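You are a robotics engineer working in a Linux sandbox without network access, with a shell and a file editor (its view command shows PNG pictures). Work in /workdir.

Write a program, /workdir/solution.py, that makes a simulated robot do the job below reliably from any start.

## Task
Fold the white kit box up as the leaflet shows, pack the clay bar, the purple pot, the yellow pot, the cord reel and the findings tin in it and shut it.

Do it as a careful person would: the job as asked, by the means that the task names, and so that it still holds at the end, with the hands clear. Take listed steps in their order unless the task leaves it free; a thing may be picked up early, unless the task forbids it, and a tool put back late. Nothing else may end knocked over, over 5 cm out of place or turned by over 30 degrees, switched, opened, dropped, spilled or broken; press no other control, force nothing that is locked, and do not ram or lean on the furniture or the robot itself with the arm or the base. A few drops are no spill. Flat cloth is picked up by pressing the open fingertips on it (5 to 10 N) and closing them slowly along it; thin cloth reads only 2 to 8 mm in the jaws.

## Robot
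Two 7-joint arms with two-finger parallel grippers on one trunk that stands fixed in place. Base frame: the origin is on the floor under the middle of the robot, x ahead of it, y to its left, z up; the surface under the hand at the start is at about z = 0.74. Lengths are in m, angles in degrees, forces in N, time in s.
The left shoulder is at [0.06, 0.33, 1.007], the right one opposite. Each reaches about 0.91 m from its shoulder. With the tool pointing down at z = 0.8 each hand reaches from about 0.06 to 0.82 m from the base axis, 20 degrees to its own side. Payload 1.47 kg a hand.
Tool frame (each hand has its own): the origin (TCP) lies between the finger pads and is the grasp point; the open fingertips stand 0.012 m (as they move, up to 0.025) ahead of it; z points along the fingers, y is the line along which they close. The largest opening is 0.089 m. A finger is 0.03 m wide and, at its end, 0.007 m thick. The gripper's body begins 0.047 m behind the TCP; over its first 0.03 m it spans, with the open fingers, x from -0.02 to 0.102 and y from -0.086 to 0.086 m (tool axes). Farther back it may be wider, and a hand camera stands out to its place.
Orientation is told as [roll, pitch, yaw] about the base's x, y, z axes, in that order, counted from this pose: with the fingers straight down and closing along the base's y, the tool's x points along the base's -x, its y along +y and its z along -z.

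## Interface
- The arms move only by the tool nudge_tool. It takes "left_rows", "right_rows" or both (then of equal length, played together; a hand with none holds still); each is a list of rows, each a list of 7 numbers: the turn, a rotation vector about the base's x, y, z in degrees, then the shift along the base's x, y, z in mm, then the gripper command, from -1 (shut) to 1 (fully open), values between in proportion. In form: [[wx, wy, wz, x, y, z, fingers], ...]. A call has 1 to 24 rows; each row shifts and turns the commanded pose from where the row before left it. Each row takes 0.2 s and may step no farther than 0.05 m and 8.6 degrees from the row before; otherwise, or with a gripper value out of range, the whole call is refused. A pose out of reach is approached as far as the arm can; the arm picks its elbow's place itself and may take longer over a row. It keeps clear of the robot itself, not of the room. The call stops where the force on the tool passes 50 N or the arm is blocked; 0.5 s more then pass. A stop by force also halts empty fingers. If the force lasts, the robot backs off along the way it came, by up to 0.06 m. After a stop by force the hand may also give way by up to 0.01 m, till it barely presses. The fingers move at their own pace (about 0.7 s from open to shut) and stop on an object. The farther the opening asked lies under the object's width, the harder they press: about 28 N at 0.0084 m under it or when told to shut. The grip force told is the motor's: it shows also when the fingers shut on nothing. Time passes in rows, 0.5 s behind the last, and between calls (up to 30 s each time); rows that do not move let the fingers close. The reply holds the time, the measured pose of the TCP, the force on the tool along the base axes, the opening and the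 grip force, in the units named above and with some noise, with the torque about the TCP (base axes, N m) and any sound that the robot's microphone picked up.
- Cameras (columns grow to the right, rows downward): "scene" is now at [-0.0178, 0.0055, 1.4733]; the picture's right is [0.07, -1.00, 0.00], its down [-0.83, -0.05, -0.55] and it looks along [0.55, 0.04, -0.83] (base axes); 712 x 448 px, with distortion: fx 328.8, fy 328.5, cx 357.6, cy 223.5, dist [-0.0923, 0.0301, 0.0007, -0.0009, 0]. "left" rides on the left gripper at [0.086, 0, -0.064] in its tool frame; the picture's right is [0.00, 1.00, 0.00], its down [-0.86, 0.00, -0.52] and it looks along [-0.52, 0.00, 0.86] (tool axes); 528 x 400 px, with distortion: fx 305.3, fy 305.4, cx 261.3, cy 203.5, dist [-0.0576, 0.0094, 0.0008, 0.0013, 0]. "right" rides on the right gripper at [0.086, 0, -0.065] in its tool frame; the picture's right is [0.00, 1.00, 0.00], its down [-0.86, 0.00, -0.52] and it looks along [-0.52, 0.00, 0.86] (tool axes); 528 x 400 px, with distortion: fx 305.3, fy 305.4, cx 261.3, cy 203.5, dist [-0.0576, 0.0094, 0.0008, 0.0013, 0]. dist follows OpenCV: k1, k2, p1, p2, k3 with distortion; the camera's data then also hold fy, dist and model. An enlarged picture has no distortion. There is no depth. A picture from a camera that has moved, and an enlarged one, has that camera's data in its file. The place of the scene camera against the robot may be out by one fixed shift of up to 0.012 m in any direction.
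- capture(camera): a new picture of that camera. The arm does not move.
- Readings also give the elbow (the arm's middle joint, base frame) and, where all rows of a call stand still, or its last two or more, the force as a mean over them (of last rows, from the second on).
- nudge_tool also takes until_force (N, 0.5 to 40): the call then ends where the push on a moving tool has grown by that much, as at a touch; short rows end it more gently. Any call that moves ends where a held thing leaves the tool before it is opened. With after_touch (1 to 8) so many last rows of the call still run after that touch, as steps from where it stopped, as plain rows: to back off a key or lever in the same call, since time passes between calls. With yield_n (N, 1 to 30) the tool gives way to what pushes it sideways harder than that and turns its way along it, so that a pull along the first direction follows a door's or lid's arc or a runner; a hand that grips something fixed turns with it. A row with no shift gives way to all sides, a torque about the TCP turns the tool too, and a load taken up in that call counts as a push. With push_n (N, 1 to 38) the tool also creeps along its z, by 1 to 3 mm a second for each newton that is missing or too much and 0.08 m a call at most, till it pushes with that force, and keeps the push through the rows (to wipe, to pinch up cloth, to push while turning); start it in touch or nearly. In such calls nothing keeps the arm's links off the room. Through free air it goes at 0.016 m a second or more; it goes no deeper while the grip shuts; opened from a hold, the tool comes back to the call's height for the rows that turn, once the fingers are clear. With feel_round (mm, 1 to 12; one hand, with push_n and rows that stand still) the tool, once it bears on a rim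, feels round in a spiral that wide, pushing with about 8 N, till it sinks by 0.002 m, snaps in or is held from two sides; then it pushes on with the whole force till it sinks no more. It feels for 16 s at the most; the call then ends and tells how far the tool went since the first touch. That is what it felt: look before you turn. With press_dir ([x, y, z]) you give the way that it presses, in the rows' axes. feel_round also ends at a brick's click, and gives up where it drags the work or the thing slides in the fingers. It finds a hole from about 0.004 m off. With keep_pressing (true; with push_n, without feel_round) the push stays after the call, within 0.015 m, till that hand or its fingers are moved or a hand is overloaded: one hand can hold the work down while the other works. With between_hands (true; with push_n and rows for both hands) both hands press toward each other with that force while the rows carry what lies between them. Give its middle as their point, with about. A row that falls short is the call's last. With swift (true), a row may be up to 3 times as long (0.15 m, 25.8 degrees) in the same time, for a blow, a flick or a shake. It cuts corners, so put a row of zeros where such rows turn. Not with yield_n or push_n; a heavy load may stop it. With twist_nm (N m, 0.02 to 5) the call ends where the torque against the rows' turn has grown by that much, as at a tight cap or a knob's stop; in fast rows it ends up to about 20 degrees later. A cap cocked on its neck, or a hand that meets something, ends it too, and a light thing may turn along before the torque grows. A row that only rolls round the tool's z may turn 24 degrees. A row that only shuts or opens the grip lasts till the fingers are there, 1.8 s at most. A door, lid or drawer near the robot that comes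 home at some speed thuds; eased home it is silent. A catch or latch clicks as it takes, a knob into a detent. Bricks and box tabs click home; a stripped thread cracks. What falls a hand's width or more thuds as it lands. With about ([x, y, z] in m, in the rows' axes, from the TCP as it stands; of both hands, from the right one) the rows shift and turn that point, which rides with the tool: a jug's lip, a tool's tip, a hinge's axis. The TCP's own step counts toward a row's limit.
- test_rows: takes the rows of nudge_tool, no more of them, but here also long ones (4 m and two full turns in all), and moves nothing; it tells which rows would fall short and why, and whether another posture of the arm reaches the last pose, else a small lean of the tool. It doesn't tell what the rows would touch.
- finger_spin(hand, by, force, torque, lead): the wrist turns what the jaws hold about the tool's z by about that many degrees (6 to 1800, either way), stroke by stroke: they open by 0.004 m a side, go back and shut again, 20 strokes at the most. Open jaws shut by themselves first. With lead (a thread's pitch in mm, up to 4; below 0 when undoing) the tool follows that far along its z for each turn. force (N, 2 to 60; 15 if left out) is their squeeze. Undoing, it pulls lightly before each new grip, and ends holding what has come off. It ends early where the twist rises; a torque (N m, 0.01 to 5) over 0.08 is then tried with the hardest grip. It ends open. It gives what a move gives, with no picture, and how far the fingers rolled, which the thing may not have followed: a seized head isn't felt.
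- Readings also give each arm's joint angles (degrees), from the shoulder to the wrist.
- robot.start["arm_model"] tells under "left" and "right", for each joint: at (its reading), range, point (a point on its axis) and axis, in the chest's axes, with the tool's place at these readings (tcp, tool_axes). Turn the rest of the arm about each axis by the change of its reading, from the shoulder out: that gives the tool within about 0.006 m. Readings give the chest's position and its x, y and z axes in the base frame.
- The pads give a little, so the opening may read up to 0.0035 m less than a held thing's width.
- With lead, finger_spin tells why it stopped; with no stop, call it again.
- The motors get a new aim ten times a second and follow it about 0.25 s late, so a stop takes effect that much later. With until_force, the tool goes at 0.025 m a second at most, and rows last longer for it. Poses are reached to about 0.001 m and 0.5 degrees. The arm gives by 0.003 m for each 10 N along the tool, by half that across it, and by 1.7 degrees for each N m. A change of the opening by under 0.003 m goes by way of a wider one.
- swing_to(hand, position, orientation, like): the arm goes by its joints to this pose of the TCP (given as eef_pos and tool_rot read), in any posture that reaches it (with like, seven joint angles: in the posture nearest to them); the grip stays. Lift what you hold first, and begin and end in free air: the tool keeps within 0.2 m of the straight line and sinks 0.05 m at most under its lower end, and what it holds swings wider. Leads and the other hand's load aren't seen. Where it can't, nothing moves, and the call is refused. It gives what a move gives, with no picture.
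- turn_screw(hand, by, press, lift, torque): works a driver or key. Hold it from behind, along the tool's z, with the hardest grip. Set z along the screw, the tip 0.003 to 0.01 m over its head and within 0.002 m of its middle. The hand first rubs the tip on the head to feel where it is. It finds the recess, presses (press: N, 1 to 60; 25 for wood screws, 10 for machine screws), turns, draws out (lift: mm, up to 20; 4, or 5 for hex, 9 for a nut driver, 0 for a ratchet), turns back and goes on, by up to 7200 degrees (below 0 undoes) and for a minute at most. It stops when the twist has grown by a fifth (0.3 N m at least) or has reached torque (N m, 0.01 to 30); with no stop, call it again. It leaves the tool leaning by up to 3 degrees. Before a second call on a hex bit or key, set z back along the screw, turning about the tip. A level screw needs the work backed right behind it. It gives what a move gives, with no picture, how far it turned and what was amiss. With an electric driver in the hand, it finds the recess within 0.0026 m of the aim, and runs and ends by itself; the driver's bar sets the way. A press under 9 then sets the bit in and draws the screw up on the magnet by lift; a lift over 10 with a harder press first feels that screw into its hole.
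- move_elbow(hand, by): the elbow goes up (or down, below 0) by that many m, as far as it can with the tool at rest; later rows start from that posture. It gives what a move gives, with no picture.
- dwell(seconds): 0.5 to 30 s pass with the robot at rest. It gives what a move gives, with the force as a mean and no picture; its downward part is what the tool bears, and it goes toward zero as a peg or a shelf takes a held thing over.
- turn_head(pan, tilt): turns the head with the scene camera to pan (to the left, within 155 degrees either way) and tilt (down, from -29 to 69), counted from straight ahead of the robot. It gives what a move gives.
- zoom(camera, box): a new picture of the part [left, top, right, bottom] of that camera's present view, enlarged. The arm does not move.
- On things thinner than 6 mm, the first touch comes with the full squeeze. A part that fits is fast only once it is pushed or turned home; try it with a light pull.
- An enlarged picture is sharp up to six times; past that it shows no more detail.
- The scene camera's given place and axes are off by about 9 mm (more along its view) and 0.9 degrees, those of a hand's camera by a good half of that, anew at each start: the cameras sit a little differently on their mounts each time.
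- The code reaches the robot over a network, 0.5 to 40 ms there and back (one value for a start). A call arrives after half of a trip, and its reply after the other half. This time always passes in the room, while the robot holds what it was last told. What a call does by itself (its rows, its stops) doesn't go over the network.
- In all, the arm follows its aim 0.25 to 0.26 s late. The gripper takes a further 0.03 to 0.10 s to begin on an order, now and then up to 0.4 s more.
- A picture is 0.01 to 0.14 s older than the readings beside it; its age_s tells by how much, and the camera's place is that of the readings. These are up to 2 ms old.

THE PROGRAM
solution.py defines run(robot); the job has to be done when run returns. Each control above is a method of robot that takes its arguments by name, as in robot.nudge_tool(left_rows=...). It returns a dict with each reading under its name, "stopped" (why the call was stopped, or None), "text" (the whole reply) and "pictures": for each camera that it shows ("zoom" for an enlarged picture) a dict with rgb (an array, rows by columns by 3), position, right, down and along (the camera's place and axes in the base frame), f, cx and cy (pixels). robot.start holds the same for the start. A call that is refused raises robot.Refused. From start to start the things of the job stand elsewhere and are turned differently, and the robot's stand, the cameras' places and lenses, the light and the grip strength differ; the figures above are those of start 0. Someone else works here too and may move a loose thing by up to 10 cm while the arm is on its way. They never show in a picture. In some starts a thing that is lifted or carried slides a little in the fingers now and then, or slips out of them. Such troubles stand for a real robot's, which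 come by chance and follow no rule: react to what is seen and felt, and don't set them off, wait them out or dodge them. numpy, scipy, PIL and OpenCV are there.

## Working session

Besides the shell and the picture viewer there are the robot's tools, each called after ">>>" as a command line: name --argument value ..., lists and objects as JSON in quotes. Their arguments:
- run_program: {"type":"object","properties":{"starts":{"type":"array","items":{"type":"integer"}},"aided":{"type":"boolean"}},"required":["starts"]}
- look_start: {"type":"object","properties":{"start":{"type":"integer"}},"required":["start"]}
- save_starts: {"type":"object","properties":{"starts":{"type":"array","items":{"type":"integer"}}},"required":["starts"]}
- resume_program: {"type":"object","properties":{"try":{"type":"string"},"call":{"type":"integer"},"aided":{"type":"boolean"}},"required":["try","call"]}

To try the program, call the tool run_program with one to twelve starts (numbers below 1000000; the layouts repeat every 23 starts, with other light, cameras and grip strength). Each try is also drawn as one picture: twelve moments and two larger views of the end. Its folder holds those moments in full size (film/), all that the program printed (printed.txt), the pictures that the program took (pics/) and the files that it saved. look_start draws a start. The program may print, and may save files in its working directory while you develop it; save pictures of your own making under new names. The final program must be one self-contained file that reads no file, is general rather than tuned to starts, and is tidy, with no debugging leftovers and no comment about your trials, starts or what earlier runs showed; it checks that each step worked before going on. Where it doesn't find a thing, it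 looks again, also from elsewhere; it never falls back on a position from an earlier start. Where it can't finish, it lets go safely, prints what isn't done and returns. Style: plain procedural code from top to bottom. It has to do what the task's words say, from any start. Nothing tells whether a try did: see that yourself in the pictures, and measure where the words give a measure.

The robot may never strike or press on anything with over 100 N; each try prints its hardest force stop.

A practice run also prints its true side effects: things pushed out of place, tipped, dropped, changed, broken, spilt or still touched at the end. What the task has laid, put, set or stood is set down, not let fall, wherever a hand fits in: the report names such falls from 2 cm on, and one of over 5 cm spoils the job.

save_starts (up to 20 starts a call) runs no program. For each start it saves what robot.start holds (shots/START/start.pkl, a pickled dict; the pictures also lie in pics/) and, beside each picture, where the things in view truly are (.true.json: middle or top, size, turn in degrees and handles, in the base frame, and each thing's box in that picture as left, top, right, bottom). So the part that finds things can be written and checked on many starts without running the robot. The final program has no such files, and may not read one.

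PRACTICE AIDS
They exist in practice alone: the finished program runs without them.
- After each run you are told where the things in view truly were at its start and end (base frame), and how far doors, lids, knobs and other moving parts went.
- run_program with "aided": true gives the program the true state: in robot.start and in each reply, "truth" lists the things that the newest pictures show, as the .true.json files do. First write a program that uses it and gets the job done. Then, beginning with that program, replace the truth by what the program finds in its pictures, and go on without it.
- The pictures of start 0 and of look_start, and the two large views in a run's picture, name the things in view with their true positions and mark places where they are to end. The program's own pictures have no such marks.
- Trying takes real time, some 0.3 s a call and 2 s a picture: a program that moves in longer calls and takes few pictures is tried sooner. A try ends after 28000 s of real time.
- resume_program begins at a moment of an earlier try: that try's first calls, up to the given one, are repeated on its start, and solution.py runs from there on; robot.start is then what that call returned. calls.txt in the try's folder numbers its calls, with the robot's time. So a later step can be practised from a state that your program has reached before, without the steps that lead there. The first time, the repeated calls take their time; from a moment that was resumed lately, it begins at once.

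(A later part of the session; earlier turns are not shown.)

>>> run_program --starts '[97,98,99,102,103]'

```text
start 97: the program ran to its end; ended at 863 s after 448 calls; force stops 0; side effects: none; picture: runs/102_start97/film.png
truly, at the start (base frame, m): white kit box middle [0.504, 0.029, 0.741], turned -65.0 degrees; clay bar middle [0.64, -0.169, 0.751], turned 149.0 degrees; white kit box inside top [0.506, 0.03, 0.743], turned -65.0 degrees; purple pot middle [0.737, -0.129, 0.752], turned 156.0 degrees; yellow pot middle [0.778, -0.2, 0.752], turned -33.0 degrees; cord reel middle [0.544, -0.165, 0.752], turned 174.0 degrees; findings tin middle [0.404, -0.208, 0.75], turned 77.0 degrees; leaflet middle [0.626, -0.361, 0.873], turned 179.0 degrees; white kit box left side middle [0.456, 0.132, 0.741], turned to 0.0 degrees (shut 90.0, open 0.0); white kit box right front ear middle [0.46, -0.117, 0.741], turned to -0.0 degrees (shut 90.0, open 0.0); white kit box left front ear middle [0.364, 0.089, 0.741], turned to -0.0 degrees (shut 90.0, open 0.0); white kit box left back ear middle [0.548, 0.174, 0.741], turned to 0.0 degrees (shut 90.0, open 0.0); white kit box front wall middle [0.413, -0.014, 0.741], turned to -0.0 degrees (shut 90.0, open 0.0); white kit box back wall middle [0.596, 0.072, 0.741], turned to -0.0 degrees (shut 90.0, open 0.0); white kit box wall top middle [0.387, -0.026, 0.741], turned to -0.0 degrees (shut 90.0, open 0.0); white kit box inner wall middle [0.363, -0.037, 0.741], turned to -0.0 degrees (shut 90.0, open 0.0)
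truly, at the end (base frame, m): white kit box middle [0.412, 0.007, 0.741], turned -82.0 degrees; white kit box inside top [0.414, 0.007, 0.743], turned -82.0 degrees; white kit box left side middle [0.399, 0.095, 0.766], turned to 89.7 degrees (shut 90.0, open 0.0); leaflet middle [0.626, -0.361, 0.873], turned 179.0 degrees; white kit box left lid wing middle [0.405, 0.09, 0.768], turned to 95.3 degrees (shut 90.0, open 0.0); white kit box left back ear middle [0.476, 0.079, 0.766], turned to 89.5 degrees (shut 90.0, open 0.0); white kit box right side middle [0.425, -0.081, 0.766], turned to 89.7 degrees (shut 90.0, open 0.0); white kit box right lid wing middle [0.429, -0.076, 0.768], turned to 90.1 degrees (shut 90.0, open 0.0); white kit box left front ear middle [0.331, 0.056, 0.766], turned to 89.6 degrees (shut 90.0, open 0.0); white kit box lid middle [0.419, 0.008, 0.787], turned to 95.0 degrees (shut 90.0, open 0.0); white kit box right back ear middle [0.494, -0.043, 0.766], turned to 89.5 degrees (shut 90.0, open 0.0); white kit box wall top middle [0.339, -0.004, 0.791], turned to 87.2 degrees (shut 90.0, open 0.0); white kit box back wall middle [0.489, 0.019, 0.766], turned to 87.6 degrees (shut 90.0, open 0.0); white kit box inner wall middle [0.343, -0.003, 0.767], turned to 92.0 degrees (shut 90.0, open 0.0); white kit box lid flap middle [0.348, -0.002, 0.764], turned to 84.7 degrees (shut 90.0, open 0.0); white kit box front wall middle [0.336, -0.004, 0.766], turned to 89.4 degrees (shut 90.0, open 0.0)
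truly, parts that move: white kit box left side turns from 90 (shut) to 0 (open) degrees: 0 at the start, 0 to 124.8 on the way, 89.7 at the end; white kit box right front ear turns from 90 (shut) to 0 (open) degrees: -0 at the start, -0 to 162.8 on the way, 89.6 at the end; white kit box left front ear turns from 90 (shut) to 0 (open) degrees: -0 at the start, -0 to 162.4 on the way, 89.6 at the end; white kit box left back ear turns from 90 (shut) to 0 (open) degrees: 0 at the start, 0 to 162.9 on the way, 89.5 at the end; white kit box front wall turns from 90 (shut) to 0 (open) degrees: -0 at the start, -0.1 to 90.6 on the way, 89.4 at the end; white kit box back wall turns from 90 (shut) to 0 (open) degrees: -0 at the start, -0.1 to 90.5 on the way, 87.6 at the end; white kit box wall top turns from 90 (shut) to 0 (open) degrees: -0 at the start, -0 to 89.4 on the way, 87.2 at the end; white kit box inner wall turns from 90 (shut) to 0 (open) degrees: -0 at the start, -0 to 110.6 on the way, 92 at the end
Trouble in pack: stopped in row 17 (right hand): the held thing left the tool; the commanded pose is now the measured one
The box is folded, packed and shut.

start 98: the program ran to its end; ended at 842 s after 441 calls; force stops 0; side effects: none; picture: runs/102_start98/film.png
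truly, at the start (base frame, m): white kit box middle [0.456, 0.035, 0.741], turned -101.0 degrees; clay bar middle [0.597, -0.191, 0.751], turned -48.0 degrees; white kit box inside top [0.458, 0.034, 0.743], turned -101.0 degrees; purple pot middle [0.827, -0.187, 0.752], turned 140.0 degrees; yellow pot middle [0.753, -0.167, 0.752], turned 13.0 degrees; cord reel middle [0.511, -0.202, 0.752], turned -79.0 degrees; findings tin middle [0.39, -0.157, 0.75], turned -155.0 degrees; white kit box left side middle [0.478, 0.146, 0.741], turned to 0.0 degrees (shut 90.0, open 0.0); white kit box left front ear middle [0.378, 0.166, 0.741], turned to -0.0 degrees (shut 90.0, open 0.0); white kit box front wall middle [0.357, 0.054, 0.741], turned to -0.0 degrees (shut 90.0, open 0.0); white kit box left back ear middle [0.577, 0.127, 0.741], turned to 0.0 degrees (shut 90.0, open 0.0); white kit box wall top middle [0.33, 0.06, 0.741], turned to -0.0 degrees (shut 90.0, open 0.0); white kit box back wall middle [0.556, 0.015, 0.741], turned to -0.0 degrees (shut 90.0, open 0.0); white kit box inner wall middle [0.303, 0.065, 0.741], turned to 0.0 degrees (shut 90.0, open 0.0); white kit box right side middle [0.434, -0.077, 0.741], turned to 0.0 degrees (shut 90.0, open 0.0); white kit box right front ear middle [0.334, -0.057, 0.741], turned to -0.0 degrees (shut 90.0, open 0.0)
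truly, at the end (base frame, m): white kit box middle [0.413, 0.018, 0.741], turned -84.0 degrees; white kit box inside top [0.415, 0.018, 0.743], turned -84.0 degrees; white kit box left side middle [0.403, 0.107, 0.766], turned to 89.7 degrees (shut 90.0, open 0.0); white kit box left lid wing middle [0.409, 0.101, 0.768], turned to 94.8 degrees (shut 90.0, open 0.0); leaflet middle [0.622, -0.361, 0.873], turned 180.0 degrees; white kit box left back ear middle [0.479, 0.087, 0.766], turned to 89.4 degrees (shut 90.0, open 0.0); white kit box right side middle [0.423, -0.07, 0.766], turned to 89.7 degrees (shut 90.0, open 0.0); white kit box right lid wing middle [0.427, -0.065, 0.768], turned to 90.9 degrees (shut 90.0, open 0.0); white kit box left front ear middle [0.333, 0.07, 0.766], turned to 89.6 degrees (shut 90.0, open 0.0); white kit box right back ear middle [0.493, -0.035, 0.766], turned to 89.4 degrees (shut 90.0, open 0.0); white kit box lid middle [0.42, 0.019, 0.787], turned to 95.0 degrees (shut 90.0, open 0.0); white kit box wall top middle [0.34, 0.01, 0.791], turned to 87.3 degrees (shut 90.0, open 0.0); white kit box back wall middle [0.49, 0.027, 0.766], turned to 87.6 degrees (shut 90.0, open 0.0); white kit box right front ear middle [0.347, -0.049, 0.766], turned to 89.6 degrees (shut 90.0, open 0.0); white kit box inner wall middle [0.344, 0.011, 0.767], turned to 91.9 degrees (shut 90.0, open 0.0); white kit box lid flap middle [0.348, 0.011, 0.764], turned to 84.7 degrees (shut 90.0, open 0.0)
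truly, parts that move: white kit box left side turns from 90 (shut) to 0 (open) degrees: 0 at the start, 0 to 126.9 on the way, 89.7 at the end; white kit box left front ear turns from 90 (shut) to 0 (open) degrees: -0 at the start, -0 to 162.8 on the way, 89.6 at the end; white kit box front wall turns from 90 (shut) to 0 (open) degrees: -0 at the start, -0.1 to 90.6 on the way, 89.4 at the end; white kit box left back ear turns from 90 (shut) to 0 (open) degrees: 0 at the start, 0 to 161.6 on the way, 89.4 at the end; white kit box wall top turns from 90 (shut) to 0 (open) degrees: -0 at the start, -0 to 89.6 on the way, 87.3 at the end; white kit box back wall turns from 90 (shut) to 0 (open) degrees: -0 at the start, -0.1 to 90.5 on the way, 87.6 at the end; white kit box inner wall turns from 90 (shut) to 0 (open) degrees: 0 at the start, 0 to 110.6 on the way, 91.9 at the end; white kit box right side turns from 90 (shut) to 0 (open) degrees: 0 at the start, 0 to 127.4 on the way, 89.7 at the end
The box is folded, packed and shut.

start 99: the program ran to its end; ended at 933 s after 486 calls; force stops 0; side effects: none; picture: runs/102_start99/film.png
truly, at the start (base frame, m): white kit box middle [0.479, 0.027, 0.741], turned -80.0 degrees; clay bar middle [0.555, -0.164, 0.751], turned 59.0 degrees; white kit box inside top [0.481, 0.027, 0.743], turned -80.0 degrees; purple pot middle [0.856, -0.303, 0.752], turned -173.0 degrees; yellow pot middle [0.828, -0.188, 0.752], turned -142.0 degrees; cord reel middle [0.73, -0.075, 0.752], turned 83.0 degrees; findings tin middle [0.318, -0.145, 0.75], turned 167.0 degrees; white kit box left side middle [0.458, 0.139, 0.741], turned to 0.0 degrees (shut 90.0, open 0.0); white kit box left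 front ear middle [0.357, 0.12, 0.741], turned to 0.0 degrees (shut 90.0, open 0.0); white kit box front wall middle [0.379, 0.009, 0.741], turned to -0.0 degrees (shut 90.0, open 0.0); white kit box left back ear middle [0.557, 0.157, 0.741], turned to 0.0 degrees (shut 90.0, open 0.0); white kit box back wall middle [0.578, 0.045, 0.741], turned to -0.0 degrees (shut 90.0, open 0.0); white kit box wall top middle [0.352, 0.004, 0.741], turned to -0.0 degrees (shut 90.0, open 0.0); white kit box inner wall middle [0.325, -0.001, 0.741], turned to -0.0 degrees (shut 90.0, open 0.0); leaflet middle [0.573, -0.344, 0.873], turned 179.0 degrees; white kit box right side middle [0.499, -0.085, 0.741], turned to 0.0 degrees (shut 90.0, open 0.0)
truly, at the end (base frame, m): white kit box middle [0.41, 0.052, 0.741], turned -86.0 degrees; clay bar middle [0.46, 0.055, 0.754], turned 94.0 degrees; purple pot middle [0.419, 0.09, 0.755], turned -151.0 degrees; yellow pot middle [0.426, 0.017, 0.755], turned -158.0 degrees; findings tin middle [0.379, 0.014, 0.753], turned -123.0 degrees; white kit box left side middle [0.404, 0.141, 0.766], turned to 89.7 degrees (shut 90.0, open 0.0); white kit box left lid wing middle [0.41, 0.135, 0.768], turned to 94.0 degrees (shut 90.0, open 0.0); white kit box right side middle [0.415, -0.037, 0.766], turned to 89.7 degrees (shut 90.0, open 0.0); white kit box right lid wing middle [0.42, -0.032, 0.768], turned to 90.5 degrees (shut 90.0, open 0.0); leaflet middle [0.573, -0.344, 0.873], turned 179.0 degrees; white kit box left front ear middle [0.333, 0.107, 0.766], turned to 89.6 degrees (shut 90.0, open 0.0); white kit box right back ear middle [0.487, -0.005, 0.766], turned to 89.5 degrees (shut 90.0, open 0.0); white kit box left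 back ear middle [0.479, 0.118, 0.766], turned to 89.5 degrees (shut 90.0, open 0.0); white kit box lid middle [0.417, 0.052, 0.787], turned to 95.0 degrees (shut 90.0, open 0.0); white kit box right front ear middle [0.34, -0.012, 0.766], turned to 89.6 degrees (shut 90.0, open 0.0); white kit box wall top middle [0.336, 0.047, 0.791], turned to 87.0 degrees (shut 90.0, open 0.0)
truly, parts that move: white kit box left side turns from 90 (shut) to 0 (open) degrees: 0 at the start, 0 to 124.7 on the way, 89.7 at the end; white kit box left front ear turns from 90 (shut) to 0 (open) degrees: 0 at the start, 0 to 162.3 on the way, 89.6 at the end; white kit box front wall turns from 90 (shut) to 0 (open) degrees: -0 at the start, -0 to 90.6 on the way, 89.4 at the end; white kit box left back ear turns from 90 (shut) to 0 (open) degrees: 0 at the start, 0 to 163.1 on the way, 89.5 at the end; white kit box back wall turns from 90 (shut) to 0 (open) degrees: -0 at the start, -0.1 to 90.5 on the way, 87.6 at the end; white kit box wall top turns from 90 (shut) to 0 (open) degrees: -0 at the start, -0 to 89.3 on the way, 87 at the end; white kit box inner wall turns from 90 (shut) to 0 (open) degrees: -0 at the start, -0 to 110.5 on the way, 92.1 at the end; white kit box right side turns from 90 (shut) to 0 (open) degrees: 0 at the start, 0 to 126.3 on the way, 89.7 at the end
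The box is folded, packed and shut.

start 102: the program ran to its end; ended at 873 s after 457 calls; force stops 0; side effects: none; picture: runs/102_start102/film.png
truly, at the start (base frame, m): white kit box middle [0.495, 0.039, 0.741], turned -66.0 degrees; clay bar middle [0.304, -0.133, 0.751], turned 91.0 degrees; white kit box inside top [0.497, 0.04, 0.743], turned -66.0 degrees; purple pot middle [0.595, -0.192, 0.752], turned -65.0 degrees; yellow pot middle [0.706, -0.153, 0.752], turned 86.0 degrees; cord reel middle [0.793, -0.164, 0.752], turned -32.0 degrees; findings tin middle [0.389, -0.2, 0.75], turned 150.0 degrees; white kit box back wall middle [0.587, 0.081, 0.741], turned to -0.0 degrees (shut 90.0, open 0.0); white kit box left side middle [0.448, 0.142, 0.741], turned to 0.0 degrees (shut 90.0, open 0.0); white kit box left back ear middle [0.54, 0.184, 0.741], turned to 0.0 degrees (shut 90.0, open 0.0); white kit box right front ear middle [0.449, -0.107, 0.741], turned to -0.0 degrees (shut 90.0, open 0.0); white kit box inner wall middle [0.353, -0.026, 0.741], turned to -0.0 degrees (shut 90.0, open 0.0); white kit box front wall middle [0.403, -0.003, 0.741], turned to -0.0 degrees (shut 90.0, open 0.0); white kit box wall top middle [0.378, -0.014, 0.741], turned to -0.0 degrees (shut 90.0, open 0.0); white kit box right side middle [0.542, -0.064, 0.741], turned to 0.0 degrees (shut 90.0, open 0.0); white kit box left front ear middle [0.355, 0.1, 0.741], turned to -0.0 degrees (shut 90.0, open 0.0)
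truly, at the end (base frame, m): white kit box middle [0.411, 0.03, 0.741], turned -83.0 degrees; clay bar middle [0.461, 0.031, 0.754], turned 97.0 degrees; findings tin middle [0.38, -0.013, 0.753], turned 133.0 degrees; white kit box left side middle [0.4, 0.118, 0.766], turned to 89.7 degrees (shut 90.0, open 0.0); white kit box left lid wing middle [0.406, 0.113, 0.768], turned to 93.5 degrees (shut 90.0, open 0.0); leaflet middle [0.584, -0.365, 0.873], turned -180.0 degrees; white kit box right side middle [0.421, -0.059, 0.766], turned to 89.7 degrees (shut 90.0, open 0.0); white kit box right lid wing middle [0.426, -0.053, 0.768], turned to 91.1 degrees (shut 90.0, open 0.0); white kit box left back ear middle [0.477, 0.099, 0.766], turned to 89.5 degrees (shut 90.0, open 0.0); white kit box left front ear middle [0.331, 0.081, 0.766], turned to 89.6 degrees (shut 90.0, open 0.0); white kit box right back ear middle [0.491, -0.023, 0.766], turned to 89.5 degrees (shut 90.0, open 0.0); white kit box lid middle [0.418, 0.031, 0.787], turned to 95.0 degrees (shut 90.0, open 0.0); white kit box wall top middle [0.338, 0.021, 0.791], turned to 87.0 degrees (shut 90.0, open 0.0); white kit box right front ear middle [0.345, -0.038, 0.766], turned to 89.6 degrees (shut 90.0, open 0.0); white kit box back wall middle [0.488, 0.039, 0.766], turned to 87.6 degrees (shut 90.0, open 0.0); white kit box inner wall middle [0.342, 0.021, 0.767], turned to 92.2 degrees (shut 90.0, open 0.0)
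truly, parts that move: white kit box back wall turns from 90 (shut) to 0 (open) degrees: -0 at the start, -0.1 to 90.5 on the way, 87.6 at the end; white kit box left side turns from 90 (shut) to 0 (open) degrees: 0 at the start, 0 to 125.4 on the way, 89.7 at the end; white kit box left back ear turns from 90 (shut) to 0 (open) degrees: 0 at the start, 0 to 164.3 on the way, 89.5 at the end; white kit box right front ear turns from 90 (shut) to 0 (open) degrees: -0 at the start, -0 to 159.9 on the way, 89.6 at the end; white kit box inner wall turns from 90 (shut) to 0 (open) degrees: -0 at the start, -0 to 110.4 on the way, 92.2 at the end; white kit box front wall turns from 90 (shut) to 0 (open) degrees: -0 at the start, -0.1 to 90.6 on the way, 89.4 at the end; white kit box wall top turns from 90 (shut) to 0 (open) degrees: -0 at the start, -0 to 89.2 on the way, 87 at the end; white kit box right side turns from 90 (shut) to 0 (open) degrees: 0 at the start, 0 to 124.4 on the way, 89.7 at the end
Trouble in pack: the findings tin has moved
The box is folded, packed and shut.

start 103: the program ran to its end; ended at 928 s after 492 calls; force stops 0; side effects: none; picture: runs/102_start103/film.png
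truly, at the start (base frame, m): white kit box middle [0.558, 0.17, 0.741], turned -23.0 degrees; clay bar middle [0.846, 0.096, 0.751], turned -78.0 degrees; white kit box inside top [0.559, 0.172, 0.743], turned -23.0 degrees; purple pot middle [0.856, 0.212, 0.752], turned -67.0 degrees; yellow pot middle [0.747, 0.061, 0.752], turned 87.0 degrees; cord reel middle [0.615, -0.064, 0.752], turned 33.0 degrees; findings tin middle [0.544, -0.109, 0.75], turned 135.0 degrees; white kit box left side middle [0.453, 0.215, 0.741], turned to 0.0 degrees (shut 90.0, open 0.0); white kit box left front ear middle [0.413, 0.12, 0.741], turned to -0.0 degrees (shut 90.0, open 0.0); white kit box left back ear middle [0.493, 0.307, 0.741], turned to 0.0 degrees (shut 90.0, open 0.0); white kit box front wall middle [0.518, 0.077, 0.741], turned to -0.0 degrees (shut 90.0, open 0.0); white kit box inner wall middle [0.497, 0.026, 0.741], turned to -0.0 degrees (shut 90.0, open 0.0); white kit box back wall middle [0.598, 0.263, 0.741], turned to -0.0 degrees (shut 90.0, open 0.0); white kit box wall top middle [0.507, 0.051, 0.741], turned to -0.0 degrees (shut 90.0, open 0.0); white kit box left lid wing middle [0.542, 0.395, 0.741], turned to 0.0 degrees (shut 90.0, open 0.0); white kit box lid middle [0.635, 0.352, 0.741], turned to -0.0 degrees (shut 90.0, open 0.0)
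truly, at the end (base frame, m): white kit box middle [0.414, 0.044, 0.741], turned -87.0 degrees; purple pot middle [0.425, 0.081, 0.755], turned -57.0 degrees; white kit box left side middle [0.409, 0.133, 0.766], turned to 89.7 degrees (shut 90.0, open 0.0); white kit box left lid wing middle [0.414, 0.128, 0.768], turned to 92.2 degrees (shut 90.0, open 0.0); white kit box right side middle [0.419, -0.045, 0.766], turned to 89.7 degrees (shut 90.0, open 0.0); white kit box right lid wing middle [0.424, -0.04, 0.768], turned to 90.4 degrees (shut 90.0, open 0.0); white kit box left front ear middle [0.337, 0.099, 0.766], turned to 89.6 degrees (shut 90.0, open 0.0); white kit box left back ear middle [0.484, 0.11, 0.766], turned to 89.5 degrees (shut 90.0, open 0.0); white kit box right back ear middle [0.491, -0.013, 0.766], turned to 89.5 degrees (shut 90.0, open 0.0); white kit box lid middle [0.421, 0.044, 0.787], turned to 95.0 degrees (shut 90.0, open 0.0); white kit box wall top middle [0.341, 0.04, 0.791], turned to 87.0 degrees (shut 90.0, open 0.0); white kit box right front ear middle [0.344, -0.02, 0.766], turned to 89.6 degrees (shut 90.0, open 0.0); white kit box inner wall middle [0.344, 0.04, 0.767], turned to 92.2 degrees (shut 90.0, open 0.0); white kit box lid flap middle [0.349, 0.04, 0.764], turned to 84.7 degrees (shut 90.0, open 0.0); white kit box front wall middle [0.337, 0.039, 0.766], turned to 89.4 degrees (shut 90.0, open 0.0); white kit box back wall middle [0.491, 0.048, 0.766], turned to 87.6 degrees (shut 90.0, open 0.0)
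truly, parts that move: white kit box left side turns from 90 (shut) to 0 (open) degrees: 0 at the start, 0 to 128 on the way, 89.7 at the end; white kit box left front ear turns from 90 (shut) to 0 (open) degrees: -0 at the start, -0 to 162.5 on the way, 89.6 at the end; white kit box left back ear turns from 90 (shut) to 0 (open) degrees: 0 at the start, 0 to 162.3 on the way, 89.5 at the end; white kit box front wall turns from 90 (shut) to 0 (open) degrees: -0 at the start, -0.1 to 90.6 on the way, 89.4 at the end; white kit box inner wall turns from 90 (shut) to 0 (open) degrees: -0 at the start, -0 to 110.6 on the way, 92.2 at the end; white kit box back wall turns from 90 (shut) to 0 (open) degrees: -0 at the start, -0.1 to 90.5 on the way, 87.6 at the end; white kit box wall top turns from 90 (shut) to 0 (open) degrees: -0 at the start, -0 to 89.2 on the way, 87 at the end; white kit box left lid wing turns from 90 (shut) to 0 (open) degrees: 0 at the start, 0 to 159.6 on the way, 92.2 at the end
The box is folded, packed and shut.
```

```bash
cd /workdir; cat tools/ends.py; python3 tools/ends.py 102
```

```text
import sys,glob,os
from PIL import Image,ImageDraw
run=sys.argv[1]
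dirs=sorted(glob.glob(f'/workdir/runs/{run}_start*'))
W=400;H=300
sheet=Image.new('RGB',(W*3,H*len(dirs)))
for i,d in enumerate(dirs):
    pics=sorted(glob.glob(d+'/pics/*.png'))
    zs=[p for p in pics if 'zoom' in p]
    last=sorted(glob.glob(d+'/film/*.png'))[-1]
    for j,p in enumerate([zs[-2],zs[-1],last]):
        im=Image.open(p).convert('RGB'); im.thumbnail((W,H))
        ImageDraw.Draw(im).text((3,3),os.path.basename(d)+' '+os.path.basename(p),fill=(255,255,0))
        sheet.paste(im,(j*W,i*H))
sheet.save(f'/workdir/ends_{run}.png')
```

View /workdir/ends_102.png

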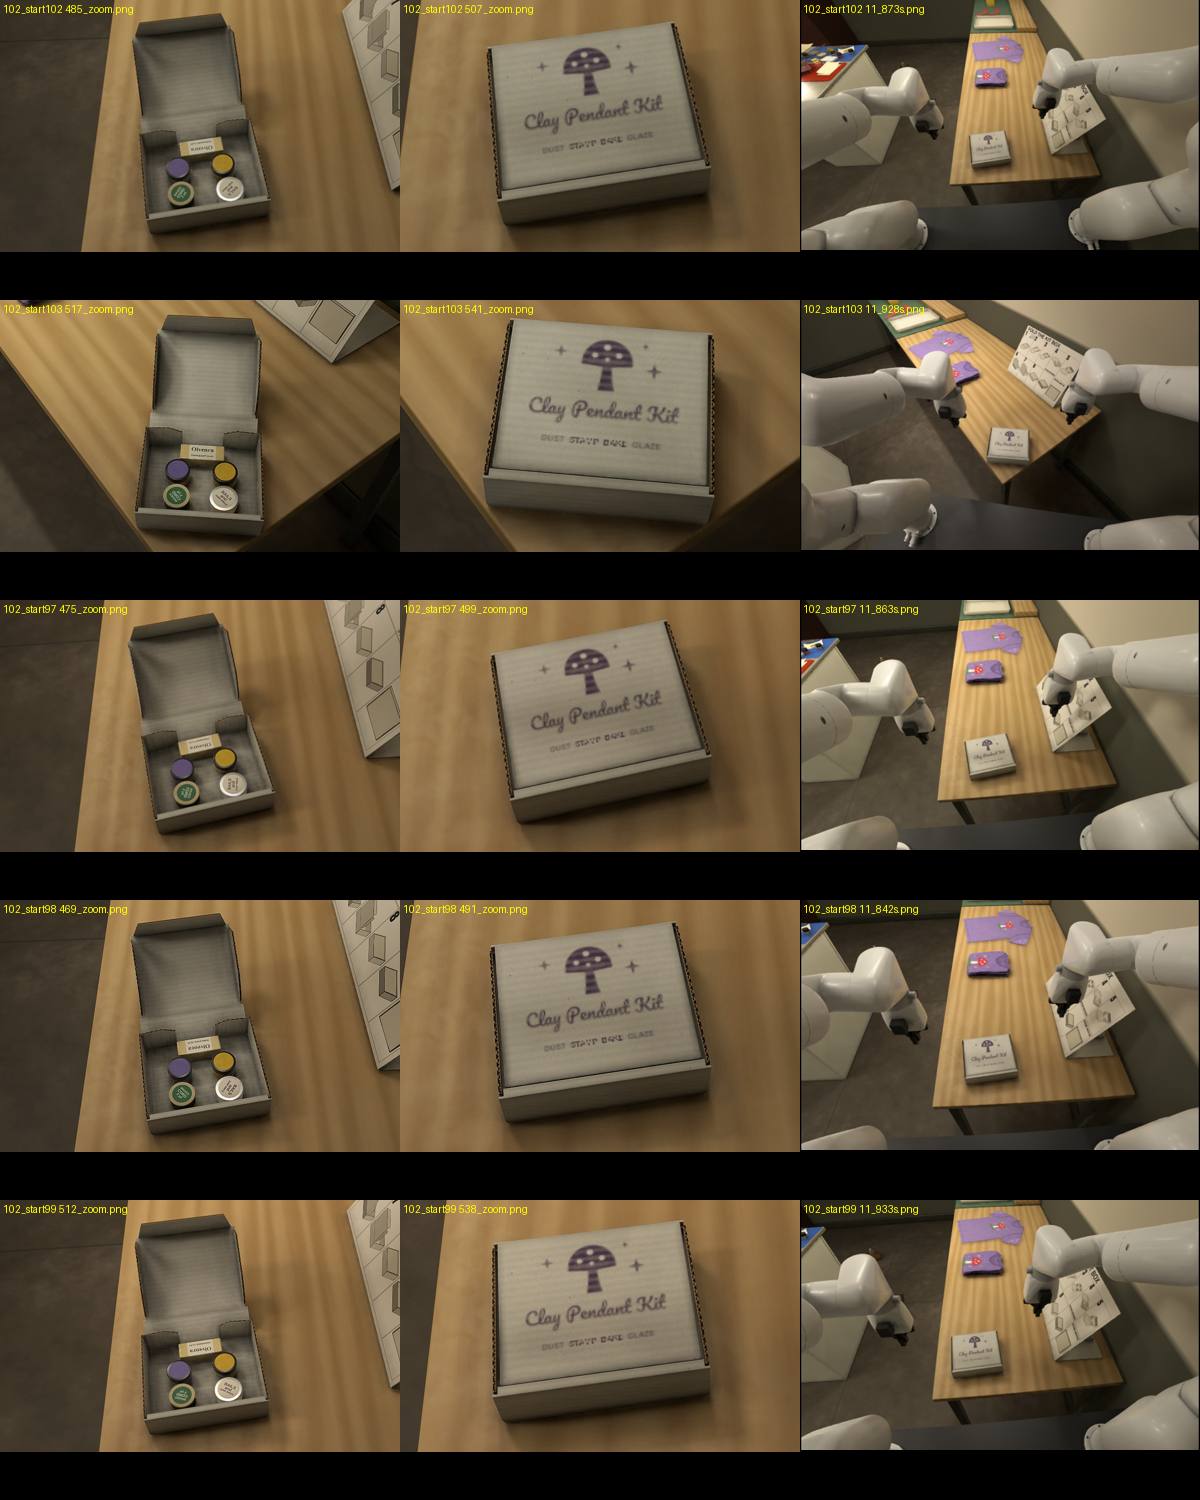

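>>> run_program --starts '[104,105,106,107,110]'

```text
start 104: the program ran to its end; ended at 932 s after 476 calls; force stops 0; side effects: none; picture: runs/103_start104/film.png
truly, at the start (base frame, m): white kit box middle [0.521, 0.164, 0.741], turned -45.0 degrees; clay bar middle [0.721, 0.064, 0.751], turned -132.0 degrees; white kit box inside top [0.522, 0.165, 0.743], turned -45.0 degrees; purple pot middle [0.836, 0.215, 0.752], turned -30.0 degrees; yellow pot middle [0.787, 0.11, 0.752], turned 72.0 degrees; cord reel middle [0.537, -0.142, 0.752], turned -89.0 degrees; findings tin middle [0.592, -0.03, 0.75], turned 28.0 degrees; white kit box right front ear middle [0.527, 0.011, 0.741], turned to -0.0 degrees (shut 90.0, open 0.0); white kit box inner wall middle [0.409, 0.054, 0.741], turned to 0.0 degrees (shut 90.0, open 0.0); white kit box wall top middle [0.429, 0.073, 0.741], turned to -0.0 degrees (shut 90.0, open 0.0); white kit box front wall middle [0.449, 0.093, 0.741], turned to -0.0 degrees (shut 90.0, open 0.0); white kit box left side middle [0.441, 0.245, 0.741], turned to 0.0 degrees (shut 90.0, open 0.0); white kit box right side middle [0.601, 0.083, 0.741], turned to 0.0 degrees (shut 90.0, open 0.0); white kit box left front ear middle [0.368, 0.173, 0.741], turned to -0.0 degrees (shut 90.0, open 0.0); white kit box left back ear middle [0.513, 0.315, 0.741], turned to 0.0 degrees (shut 90.0, open 0.0); white kit box back wall middle [0.593, 0.235, 0.741], turned to -0.0 degrees (shut 90.0, open 0.0)
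truly, at the end (base frame, m): white kit box middle [0.383, 0.085, 0.741], turned -82.0 degrees; yellow pot middle [0.401, 0.051, 0.755], turned 94.0 degrees; white kit box left side middle [0.37, 0.173, 0.766], turned to 89.7 degrees (shut 90.0, open 0.0); white kit box left lid wing middle [0.376, 0.167, 0.768], turned to 96.6 degrees (shut 90.0, open 0.0); white kit box right side middle [0.395, -0.003, 0.766], turned to 89.7 degrees (shut 90.0, open 0.0); white kit box right lid wing middle [0.399, 0.002, 0.768], turned to 90.8 degrees (shut 90.0, open 0.0); white kit box left front ear middle [0.302, 0.134, 0.766], turned to 89.6 degrees (shut 90.0, open 0.0); white kit box right back ear middle [0.464, 0.034, 0.766], turned to 89.5 degrees (shut 90.0, open 0.0); white kit box left back ear middle [0.447, 0.156, 0.766], turned to 89.5 degrees (shut 90.0, open 0.0); white kit box right front ear middle [0.318, 0.015, 0.766], turned to 89.6 degrees (shut 90.0, open 0.0); white kit box lid middle [0.39, 0.086, 0.787], turned to 95.0 degrees (shut 90.0, open 0.0); white kit box wall top middle [0.31, 0.075, 0.791], turned to 86.8 degrees (shut 90.0, open 0.0); white kit box inner wall middle [0.314, 0.075, 0.767], turned to 92.4 degrees (shut 90.0, open 0.0); white kit box lid flap middle [0.318, 0.076, 0.764], turned to 84.7 degrees (shut 90.0, open 0.0); white kit box front wall middle [0.306, 0.074, 0.766], turned to 89.4 degrees (shut 90.0, open 0.0); white kit box back wall middle [0.459, 0.096, 0.766], turned to 87.6 degrees (shut 90.0, open 0.0)
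truly, parts that move: white kit box right front ear turns from 90 (shut) to 0 (open) degrees: -0 at the start, -0 to 162.8 on the way, 89.6 at the end; white kit box inner wall turns from 90 (shut) to 0 (open) degrees: 0 at the start, 0 to 110.4 on the way, 92.4 at the end; white kit box wall top turns from 90 (shut) to 0 (open) degrees: -0 at the start, -0 to 89.6 on the way, 86.8 at the end; white kit box front wall turns from 90 (shut) to 0 (open) degrees: -0 at the start, -0.1 to 90.6 on the way, 89.4 at the end; white kit box left side turns from 90 (shut) to 0 (open) degrees: 0 at the start, 0 to 126.3 on the way, 89.7 at the end; white kit box right side turns from 90 (shut) to 0 (open) degrees: 0 at the start, 0 to 127.2 on the way, 89.7 at the end; white kit box left front ear turns from 90 (shut) to 0 (open) degrees: -0 at the start, -0 to 161.7 on the way, 89.6 at the end; white kit box left back ear turns from 90 (shut) to 0 (open) degrees: 0 at the start, 0 to 162.8 on the way, 89.5 at the end
The box is folded, packed and shut.

start 105: the program ran to its end; ended at 890 s after 466 calls; force stops 0; side effects: none; picture: runs/103_start105/film.png
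truly, at the start (base frame, m): white kit box middle [0.514, 0.043, 0.741], turned -54.0 degrees; clay bar middle [0.542, -0.198, 0.751], turned -65.0 degrees; white kit box inside top [0.515, 0.044, 0.743], turned -54.0 degrees; purple pot middle [0.788, -0.009, 0.752], turned -32.0 degrees; yellow pot middle [0.823, -0.22, 0.752], turned 95.0 degrees; cord reel middle [0.45, -0.181, 0.752], turned 2.0 degrees; findings tin middle [0.37, -0.172, 0.75], turned -128.0 degrees; white kit box left side middle [0.448, 0.135, 0.741], turned to 0.0 degrees (shut 90.0, open 0.0); white kit box back wall middle [0.596, 0.102, 0.741], turned to -0.0 degrees (shut 90.0, open 0.0); white kit box left back ear middle [0.53, 0.194, 0.741], turned to 0.0 degrees (shut 90.0, open 0.0); white kit box front wall middle [0.432, -0.016, 0.741], turned to -0.0 degrees (shut 90.0, open 0.0); white kit box left front ear middle [0.365, 0.075, 0.741], turned to -0.0 degrees (shut 90.0, open 0.0); white kit box right side middle [0.58, -0.05, 0.741], turned to 0.0 degrees (shut 90.0, open 0.0); white kit box lid middle [0.674, 0.158, 0.741], turned to -0.0 degrees (shut 90.0, open 0.0); white kit box wall top middle [0.409, -0.033, 0.741], turned to -0.0 degrees (shut 90.0, open 0.0); white kit box right back ear middle [0.662, 0.009, 0.741], turned to 0.0 degrees (shut 90.0, open 0.0)
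truly, at the end (base frame, m): white kit box middle [0.398, 0.056, 0.741], turned -86.0 degrees; purple pot middle [0.413, 0.094, 0.755], turned -50.0 degrees; white kit box left side middle [0.392, 0.145, 0.766], turned to 89.7 degrees (shut 90.0, open 0.0); white kit box left lid wing middle [0.397, 0.139, 0.768], turned to 94.7 degrees (shut 90.0, open 0.0); white kit box right side middle [0.404, -0.033, 0.766], turned to 89.7 degrees (shut 90.0, open 0.0); white kit box right lid wing middle [0.408, -0.028, 0.768], turned to 89.9 degrees (shut 90.0, open 0.0); white kit box left front ear middle [0.321, 0.111, 0.766], turned to 89.6 degrees (shut 90.0, open 0.0); white kit box right back ear middle [0.475, 0.0, 0.766], turned to 89.5 degrees (shut 90.0, open 0.0); white kit box left back ear middle [0.467, 0.122, 0.766], turned to 89.4 degrees (shut 90.0, open 0.0); white kit box lid middle [0.405, 0.057, 0.787], turned to 95.0 degrees (shut 90.0, open 0.0); white kit box wall top middle [0.324, 0.051, 0.791], turned to 87.0 degrees (shut 90.0, open 0.0); white kit box right front ear middle [0.329, -0.008, 0.766], turned to 89.6 degrees (shut 90.0, open 0.0); white kit box inner wall middle [0.328, 0.052, 0.767], turned to 92.2 degrees (shut 90.0, open 0.0); white kit box lid flap middle [0.333, 0.052, 0.764], turned to 84.7 degrees (shut 90.0, open 0.0); white kit box front wall middle [0.321, 0.051, 0.766], turned to 89.4 degrees (shut 90.0, open 0.0); white kit box back wall middle [0.475, 0.061, 0.766], turned to 87.6 degrees (shut 90.0, open 0.0)
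truly, parts that move: white kit box left side turns from 90 (shut) to 0 (open) degrees: 0 at the start, 0 to 128.9 on the way, 89.7 at the end; white kit box back wall turns from 90 (shut) to 0 (open) degrees: -0 at the start, -0.1 to 90.5 on the way, 87.6 at the end; white kit box left back ear turns from 90 (shut) to 0 (open) degrees: 0 at the start, 0 to 162.7 on the way, 89.4 at the end; white kit box front wall turns from 90 (shut) to 0 (open) degrees: -0 at the start, -0.1 to 90.6 on the way, 89.4 at the end; white kit box left front ear turns from 90 (shut) to 0 (open) degrees: -0 at the start, -0 to 163.6 on the way, 89.6 at the end; white kit box right side turns from 90 (shut) to 0 (open) degrees: 0 at the start, 0 to 122.9 on the way, 89.7 at the end; white kit box lid turns from 90 (shut) to 0 (open) degrees: -0 at the start, -9.1 to 95.1 on the way, 95 at the end; white kit box wall top turns from 90 (shut) to 0 (open) degrees: -0 at the start, -0 to 89.3 on the way, 87 at the end
The box is folded, packed and shut.

start 106: the program ran to its end; ended at 870 s after 446 calls; force stops 0; side effects: none; picture: runs/103_start106/film.png
truly, at the start (base frame, m): white kit box middle [0.471, 0.044, 0.741], turned -87.0 degrees; clay bar middle [0.464, -0.212, 0.751], turned -99.0 degrees; white kit box inside top [0.472, 0.044, 0.743], turned -87.0 degrees; purple pot middle [0.764, -0.217, 0.752], turned 124.0 degrees; yellow pot middle [0.609, -0.141, 0.752], turned 35.0 degrees; cord reel middle [0.527, -0.21, 0.752], turned 6.0 degrees; findings tin middle [0.349, -0.191, 0.75], turned 114.0 degrees; white kit box left side middle [0.464, 0.158, 0.741], turned to 0.0 degrees (shut 90.0, open 0.0); leaflet middle [0.602, -0.361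, 0.873], turned -180.0 degrees; white kit box front wall middle [0.37, 0.038, 0.741], turned to -0.0 degrees (shut 90.0, open 0.0); white kit box left front ear middle [0.362, 0.152, 0.741], turned to -0.0 degrees (shut 90.0, open 0.0); white kit box wall top middle [0.342, 0.037, 0.741], turned to -0.0 degrees (shut 90.0, open 0.0); white kit box left back ear middle [0.565, 0.164, 0.741], turned to 0.0 degrees (shut 90.0, open 0.0); white kit box back wall middle [0.572, 0.05, 0.741], turned to -0.0 degrees (shut 90.0, open 0.0); white kit box inner wall middle [0.314, 0.035, 0.741], turned to 0.0 degrees (shut 90.0, open 0.0); white kit box right side middle [0.478, -0.069, 0.741], turned to 0.0 degrees (shut 90.0, open 0.0)
truly, at the end (base frame, m): white kit box middle [0.403, 0.038, 0.741], turned -84.0 degrees; clay bar middle [0.454, 0.04, 0.754], turned -83.0 degrees; white kit box inside top [0.405, 0.039, 0.743], turned -84.0 degrees; findings tin middle [0.373, -0.002, 0.753], turned -174.0 degrees; white kit box left side middle [0.393, 0.127, 0.766], turned to 89.7 degrees (shut 90.0, open 0.0); white kit box left lid wing middle [0.399, 0.121, 0.768], turned to 94.4 degrees (shut 90.0, open 0.0); leaflet middle [0.602, -0.361, 0.873], turned -180.0 degrees; white kit box right side middle [0.413, -0.05, 0.766], turned to 89.7 degrees (shut 90.0, open 0.0); white kit box right lid wing middle [0.418, -0.045, 0.768], turned to 90.4 degrees (shut 90.0, open 0.0); white kit box left back ear middle [0.47, 0.108, 0.766], turned to 89.5 degrees (shut 90.0, open 0.0); white kit box left front ear middle [0.324, 0.09, 0.766], turned to 89.6 degrees (shut 90.0, open 0.0); white kit box right back ear middle [0.483, -0.015, 0.766], turned to 89.5 degrees (shut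 90.0, open 0.0); white kit box lid middle [0.41, 0.039, 0.787], turned to 95.0 degrees (shut 90.0, open 0.0); white kit box wall top middle [0.33, 0.03, 0.791], turned to 87.3 degrees (shut 90.0, open 0.0); white kit box right front ear middle [0.337, -0.029, 0.766], turned to 89.6 degrees (shut 90.0, open 0.0); white kit box inner wall middle [0.334, 0.031, 0.767], turned to 91.8 degrees (shut 90.0, open 0.0)
truly, parts that move: white kit box left side turns from 90 (shut) to 0 (open) degrees: 0 at the start, 0 to 127.3 on the way, 89.7 at the end; white kit box front wall turns from 90 (shut) to 0 (open) degrees: -0 at the start, -0.1 to 90.6 on the way, 89.4 at the end; white kit box left front ear turns from 90 (shut) to 0 (open) degrees: -0 at the start, -0 to 161.7 on the way, 89.6 at the end; white kit box wall top turns from 90 (shut) to 0 (open) degrees: -0 at the start, -0 to 89.4 on the way, 87.3 at the end; white kit box left back ear turns from 90 (shut) to 0 (open) degrees: 0 at the start, 0 to 163.7 on the way, 89.5 at the end; white kit box back wall turns from 90 (shut) to 0 (open) degrees: -0 at the start, -0.1 to 90.5 on the way, 87.6 at the end; white kit box inner wall turns from 90 (shut) to 0 (open) degrees: 0 at the start, 0 to 110.1 on the way, 91.8 at the end; white kit box right side turns from 90 (shut) to 0 (open) degrees: 0 at the start, 0 to 128 on the way, 89.7 at the end
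The box is folded, packed and shut.

start 107: the program ran to its end; ended at 908 s after 469 calls; force stops 0; side effects: none; picture: runs/103_start107/film.png
truly, at the start (base frame, m): white kit box middle [0.562, 0.052, 0.741], turned -115.0 degrees; clay bar middle [0.339, -0.194, 0.751], turned 133.0 degrees; white kit box inside top [0.563, 0.052, 0.743], turned -115.0 degrees; purple pot middle [0.763, -0.213, 0.752], turned -83.0 degrees; yellow pot middle [0.567, -0.193, 0.752], turned -172.0 degrees; cord reel middle [0.882, -0.186, 0.752], turned -144.0 degrees; findings tin middle [0.434, -0.198, 0.75], turned 130.0 degrees; leaflet middle [0.583, -0.355, 0.873], turned -179.0 degrees; white kit box inner wall middle [0.42, 0.119, 0.741], turned to 0.0 degrees (shut 90.0, open 0.0); white kit box wall top middle [0.445, 0.107, 0.741], turned to -0.0 degrees (shut 90.0, open 0.0); white kit box right front ear middle [0.421, -0.007, 0.741], turned to -0.0 degrees (shut 90.0, open 0.0); white kit box front wall middle [0.47, 0.096, 0.741], turned to -0.0 degrees (shut 90.0, open 0.0); white kit box right side middle [0.513, -0.05, 0.741], turned to 0.0 degrees (shut 90.0, open 0.0); white kit box left front ear middle [0.517, 0.199, 0.741], turned to -0.0 degrees (shut 90.0, open 0.0); white kit box right back ear middle [0.605, -0.093, 0.741], turned to 0.0 degrees (shut 90.0, open 0.0); white kit box left side middle [0.61, 0.155, 0.741], turned to 0.0 degrees (shut 90.0, open 0.0)
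truly, at the end (base frame, m): white kit box middle [0.407, 0.048, 0.741], turned -86.0 degrees; clay bar middle [0.457, 0.053, 0.754], turned 94.0 degrees; white kit box inside top [0.409, 0.048, 0.743], turned -86.0 degrees; findings tin middle [0.374, 0.009, 0.753], turned 58.0 degrees; white kit box left side middle [0.4, 0.137, 0.766], turned to 89.7 degrees (shut 90.0, open 0.0); white kit box left lid wing middle [0.406, 0.132, 0.768], turned to 93.6 degrees (shut 90.0, open 0.0); white kit box right side middle [0.414, -0.041, 0.766], turned to 89.7 degrees (shut 90.0, open 0.0); white kit box right lid wing middle [0.419, -0.035, 0.768], turned to 90.3 degrees (shut 90.0, open 0.0); leaflet middle [0.583, -0.355, 0.873], turned -179.0 degrees; white kit box left front ear middle [0.33, 0.102, 0.766], turned to 89.6 degrees (shut 90.0, open 0.0); white kit box left back ear middle [0.476, 0.115, 0.766], turned to 89.5 degrees (shut 90.0, open 0.0); white kit box right back ear middle [0.485, -0.007, 0.766], turned to 89.5 degrees (shut 90.0, open 0.0); white kit box lid middle [0.414, 0.049, 0.787], turned to 95.0 degrees (shut 90.0, open 0.0); white kit box wall top middle [0.334, 0.043, 0.791], turned to 87.1 degrees (shut 90.0, open 0.0); white kit box right front ear middle [0.339, -0.017, 0.766], turned to 89.6 degrees (shut 90.0, open 0.0); white kit box inner wall middle [0.338, 0.043, 0.767], turned to 92.0 degrees (shut 90.0, open 0.0)
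truly, parts that move: white kit box inner wall turns from 90 (shut) to 0 (open) degrees: 0 at the start, 0 to 110.4 on the way, 92 at the end; white kit box wall top turns from 90 (shut) to 0 (open) degrees: -0 at the start, -0 to 89.4 on the way, 87.1 at the end; white kit box right front ear turns from 90 (shut) to 0 (open) degrees: -0 at the start, -0 to 162 on the way, 89.6 at the end; white kit box front wall turns from 90 (shut) to 0 (open) degrees: -0 at the start, -0 to 90.7 on the way, 89.4 at the end; white kit box right side turns from 90 (shut) to 0 (open) degrees: 0 at the start, 0 to 124.6 on the way, 89.7 at the end; white kit box left front ear turns from 90 (shut) to 0 (open) degrees: -0 at the start, -0 to 161.3 on the way, 89.6 at the end; white kit box right back ear turns from 90 (shut) to 0 (open) degrees: 0 at the start, 0 to 163.4 on the way, 89.5 at the end; white kit box left side turns from 90 (shut) to 0 (open) degrees: 0 at the start, 0 to 124.3 on the way, 89.7 at the end
The box is folded, packed and shut.

start 110: the program ran to its end; ended at 939 s after 498 calls; force stops 0; side effects: none; picture: runs/103_start110/film.png
truly, at the start (base frame, m): white kit box middle [0.546, 0.019, 0.741], turned -27.0 degrees; clay bar middle [0.749, -0.042, 0.751], turned -124.0 degrees; white kit box inside top [0.547, 0.02, 0.743], turned -27.0 degrees; purple pot middle [0.788, 0.085, 0.752], turned -102.0 degrees; yellow pot middle [0.863, 0.108, 0.752], turned -89.0 degrees; cord reel middle [0.844, -0.025, 0.752], turned 102.0 degrees; findings tin middle [0.694, -0.138, 0.75], turned 9.0 degrees; white kit box inner wall middle [0.476, -0.121, 0.741], turned to 0.0 degrees (shut 90.0, open 0.0); white kit box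 wall top middle [0.488, -0.097, 0.741], turned to -0.0 degrees (shut 90.0, open 0.0); white kit box front wall middle [0.501, -0.072, 0.741], turned to -0.0 degrees (shut 90.0, open 0.0); white kit box left back ear middle [0.49, 0.16, 0.741], turned to 0.0 degrees (shut 90.0, open 0.0); white kit box left side middle [0.445, 0.07, 0.741], turned to 0.0 degrees (shut 90.0, open 0.0); white kit box right front ear middle [0.602, -0.124, 0.741], turned to -0.0 degrees (shut 90.0, open 0.0); white kit box left front ear middle [0.399, -0.022, 0.741], turned to -0.0 degrees (shut 90.0, open 0.0); white kit box left lid wing middle [0.544, 0.244, 0.741], turned to 0.0 degrees (shut 90.0, open 0.0); white kit box back wall middle [0.592, 0.109, 0.741], turned to -0.0 degrees (shut 90.0, open 0.0)
truly, at the end (base frame, m): white kit box middle [0.411, -0.025, 0.741], turned -78.0 degrees; cord reel middle [0.369, 0.001, 0.755], turned 142.0 degrees; white kit box left side middle [0.392, 0.062, 0.766], turned to 89.7 degrees (shut 90.0, open 0.0); white kit box left lid wing middle [0.398, 0.057, 0.768], turned to 95.3 degrees (shut 90.0, open 0.0); white kit box left back ear middle [0.47, 0.051, 0.766], turned to 89.5 degrees (shut 90.0, open 0.0); white kit box right side middle [0.43, -0.112, 0.766], turned to 89.7 degrees (shut 90.0, open 0.0); white kit box left front ear middle [0.327, 0.018, 0.766], turned to 89.6 degrees (shut 90.0, open 0.0); white kit box right lid wing middle [0.434, -0.106, 0.768], turned to 90.7 degrees (shut 90.0, open 0.0); white kit box lid middle [0.418, -0.023, 0.787], turned to 95.0 degrees (shut 90.0, open 0.0); white kit box back wall middle [0.487, -0.008, 0.766], turned to 87.6 degrees (shut 90.0, open 0.0); white kit box right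 back ear middle [0.496, -0.069, 0.766], turned to 89.5 degrees (shut 90.0, open 0.0); white kit box wall top middle [0.339, -0.041, 0.791], turned to 86.4 degrees (shut 90.0, open 0.0); white kit box lid flap middle [0.347, -0.039, 0.764], turned to 84.7 degrees (shut 90.0, open 0.0); white kit box inner wall middle [0.343, -0.04, 0.767], turned to 92.7 degrees (shut 90.0, open 0.0); white kit box front wall middle [0.336, -0.041, 0.766], turned to 89.4 degrees (shut 90.0, open 0.0)
truly, parts that move: white kit box inner wall turns from 90 (shut) to 0 (open) degrees: 0 at the start, 0 to 110.5 on the way, 92.7 at the end; white kit box wall top turns from 90 (shut) to 0 (open) degrees: -0 at the start, -0 to 88.9 on the way, 86.4 at the end; white kit box front wall turns from 90 (shut) to 0 (open) degrees: -0 at the start, -0 to 90.6 on the way, 89.4 at the end; white kit box left back ear turns from 90 (shut) to 0 (open) degrees: 0 at the start, 0 to 165.1 on the way, 89.5 at the end; white kit box left side turns from 90 (shut) to 0 (open) degrees: 0 at the start, 0 to 125.9 on the way, 89.7 at the end; white kit box right front ear turns from 90 (shut) to 0 (open) degrees: -0 at the start, -0 to 164 on the way, 89.6 at the end; white kit box left front ear turns from 90 (shut) to 0 (open) degrees: -0 at the start, -0 to 163.4 on the way, 89.6 at the end; white kit box left lid wing turns from 90 (shut) to 0 (open) degrees: 0 at the start, 0 to 165.5 on the way, 95.3 at the end
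Trouble in pack: the cord reel has moved
The box is folded, packed and shut.
```

```bash
cd /workdir; python3 tools/ends.py 103
```

```text
(no output)
```

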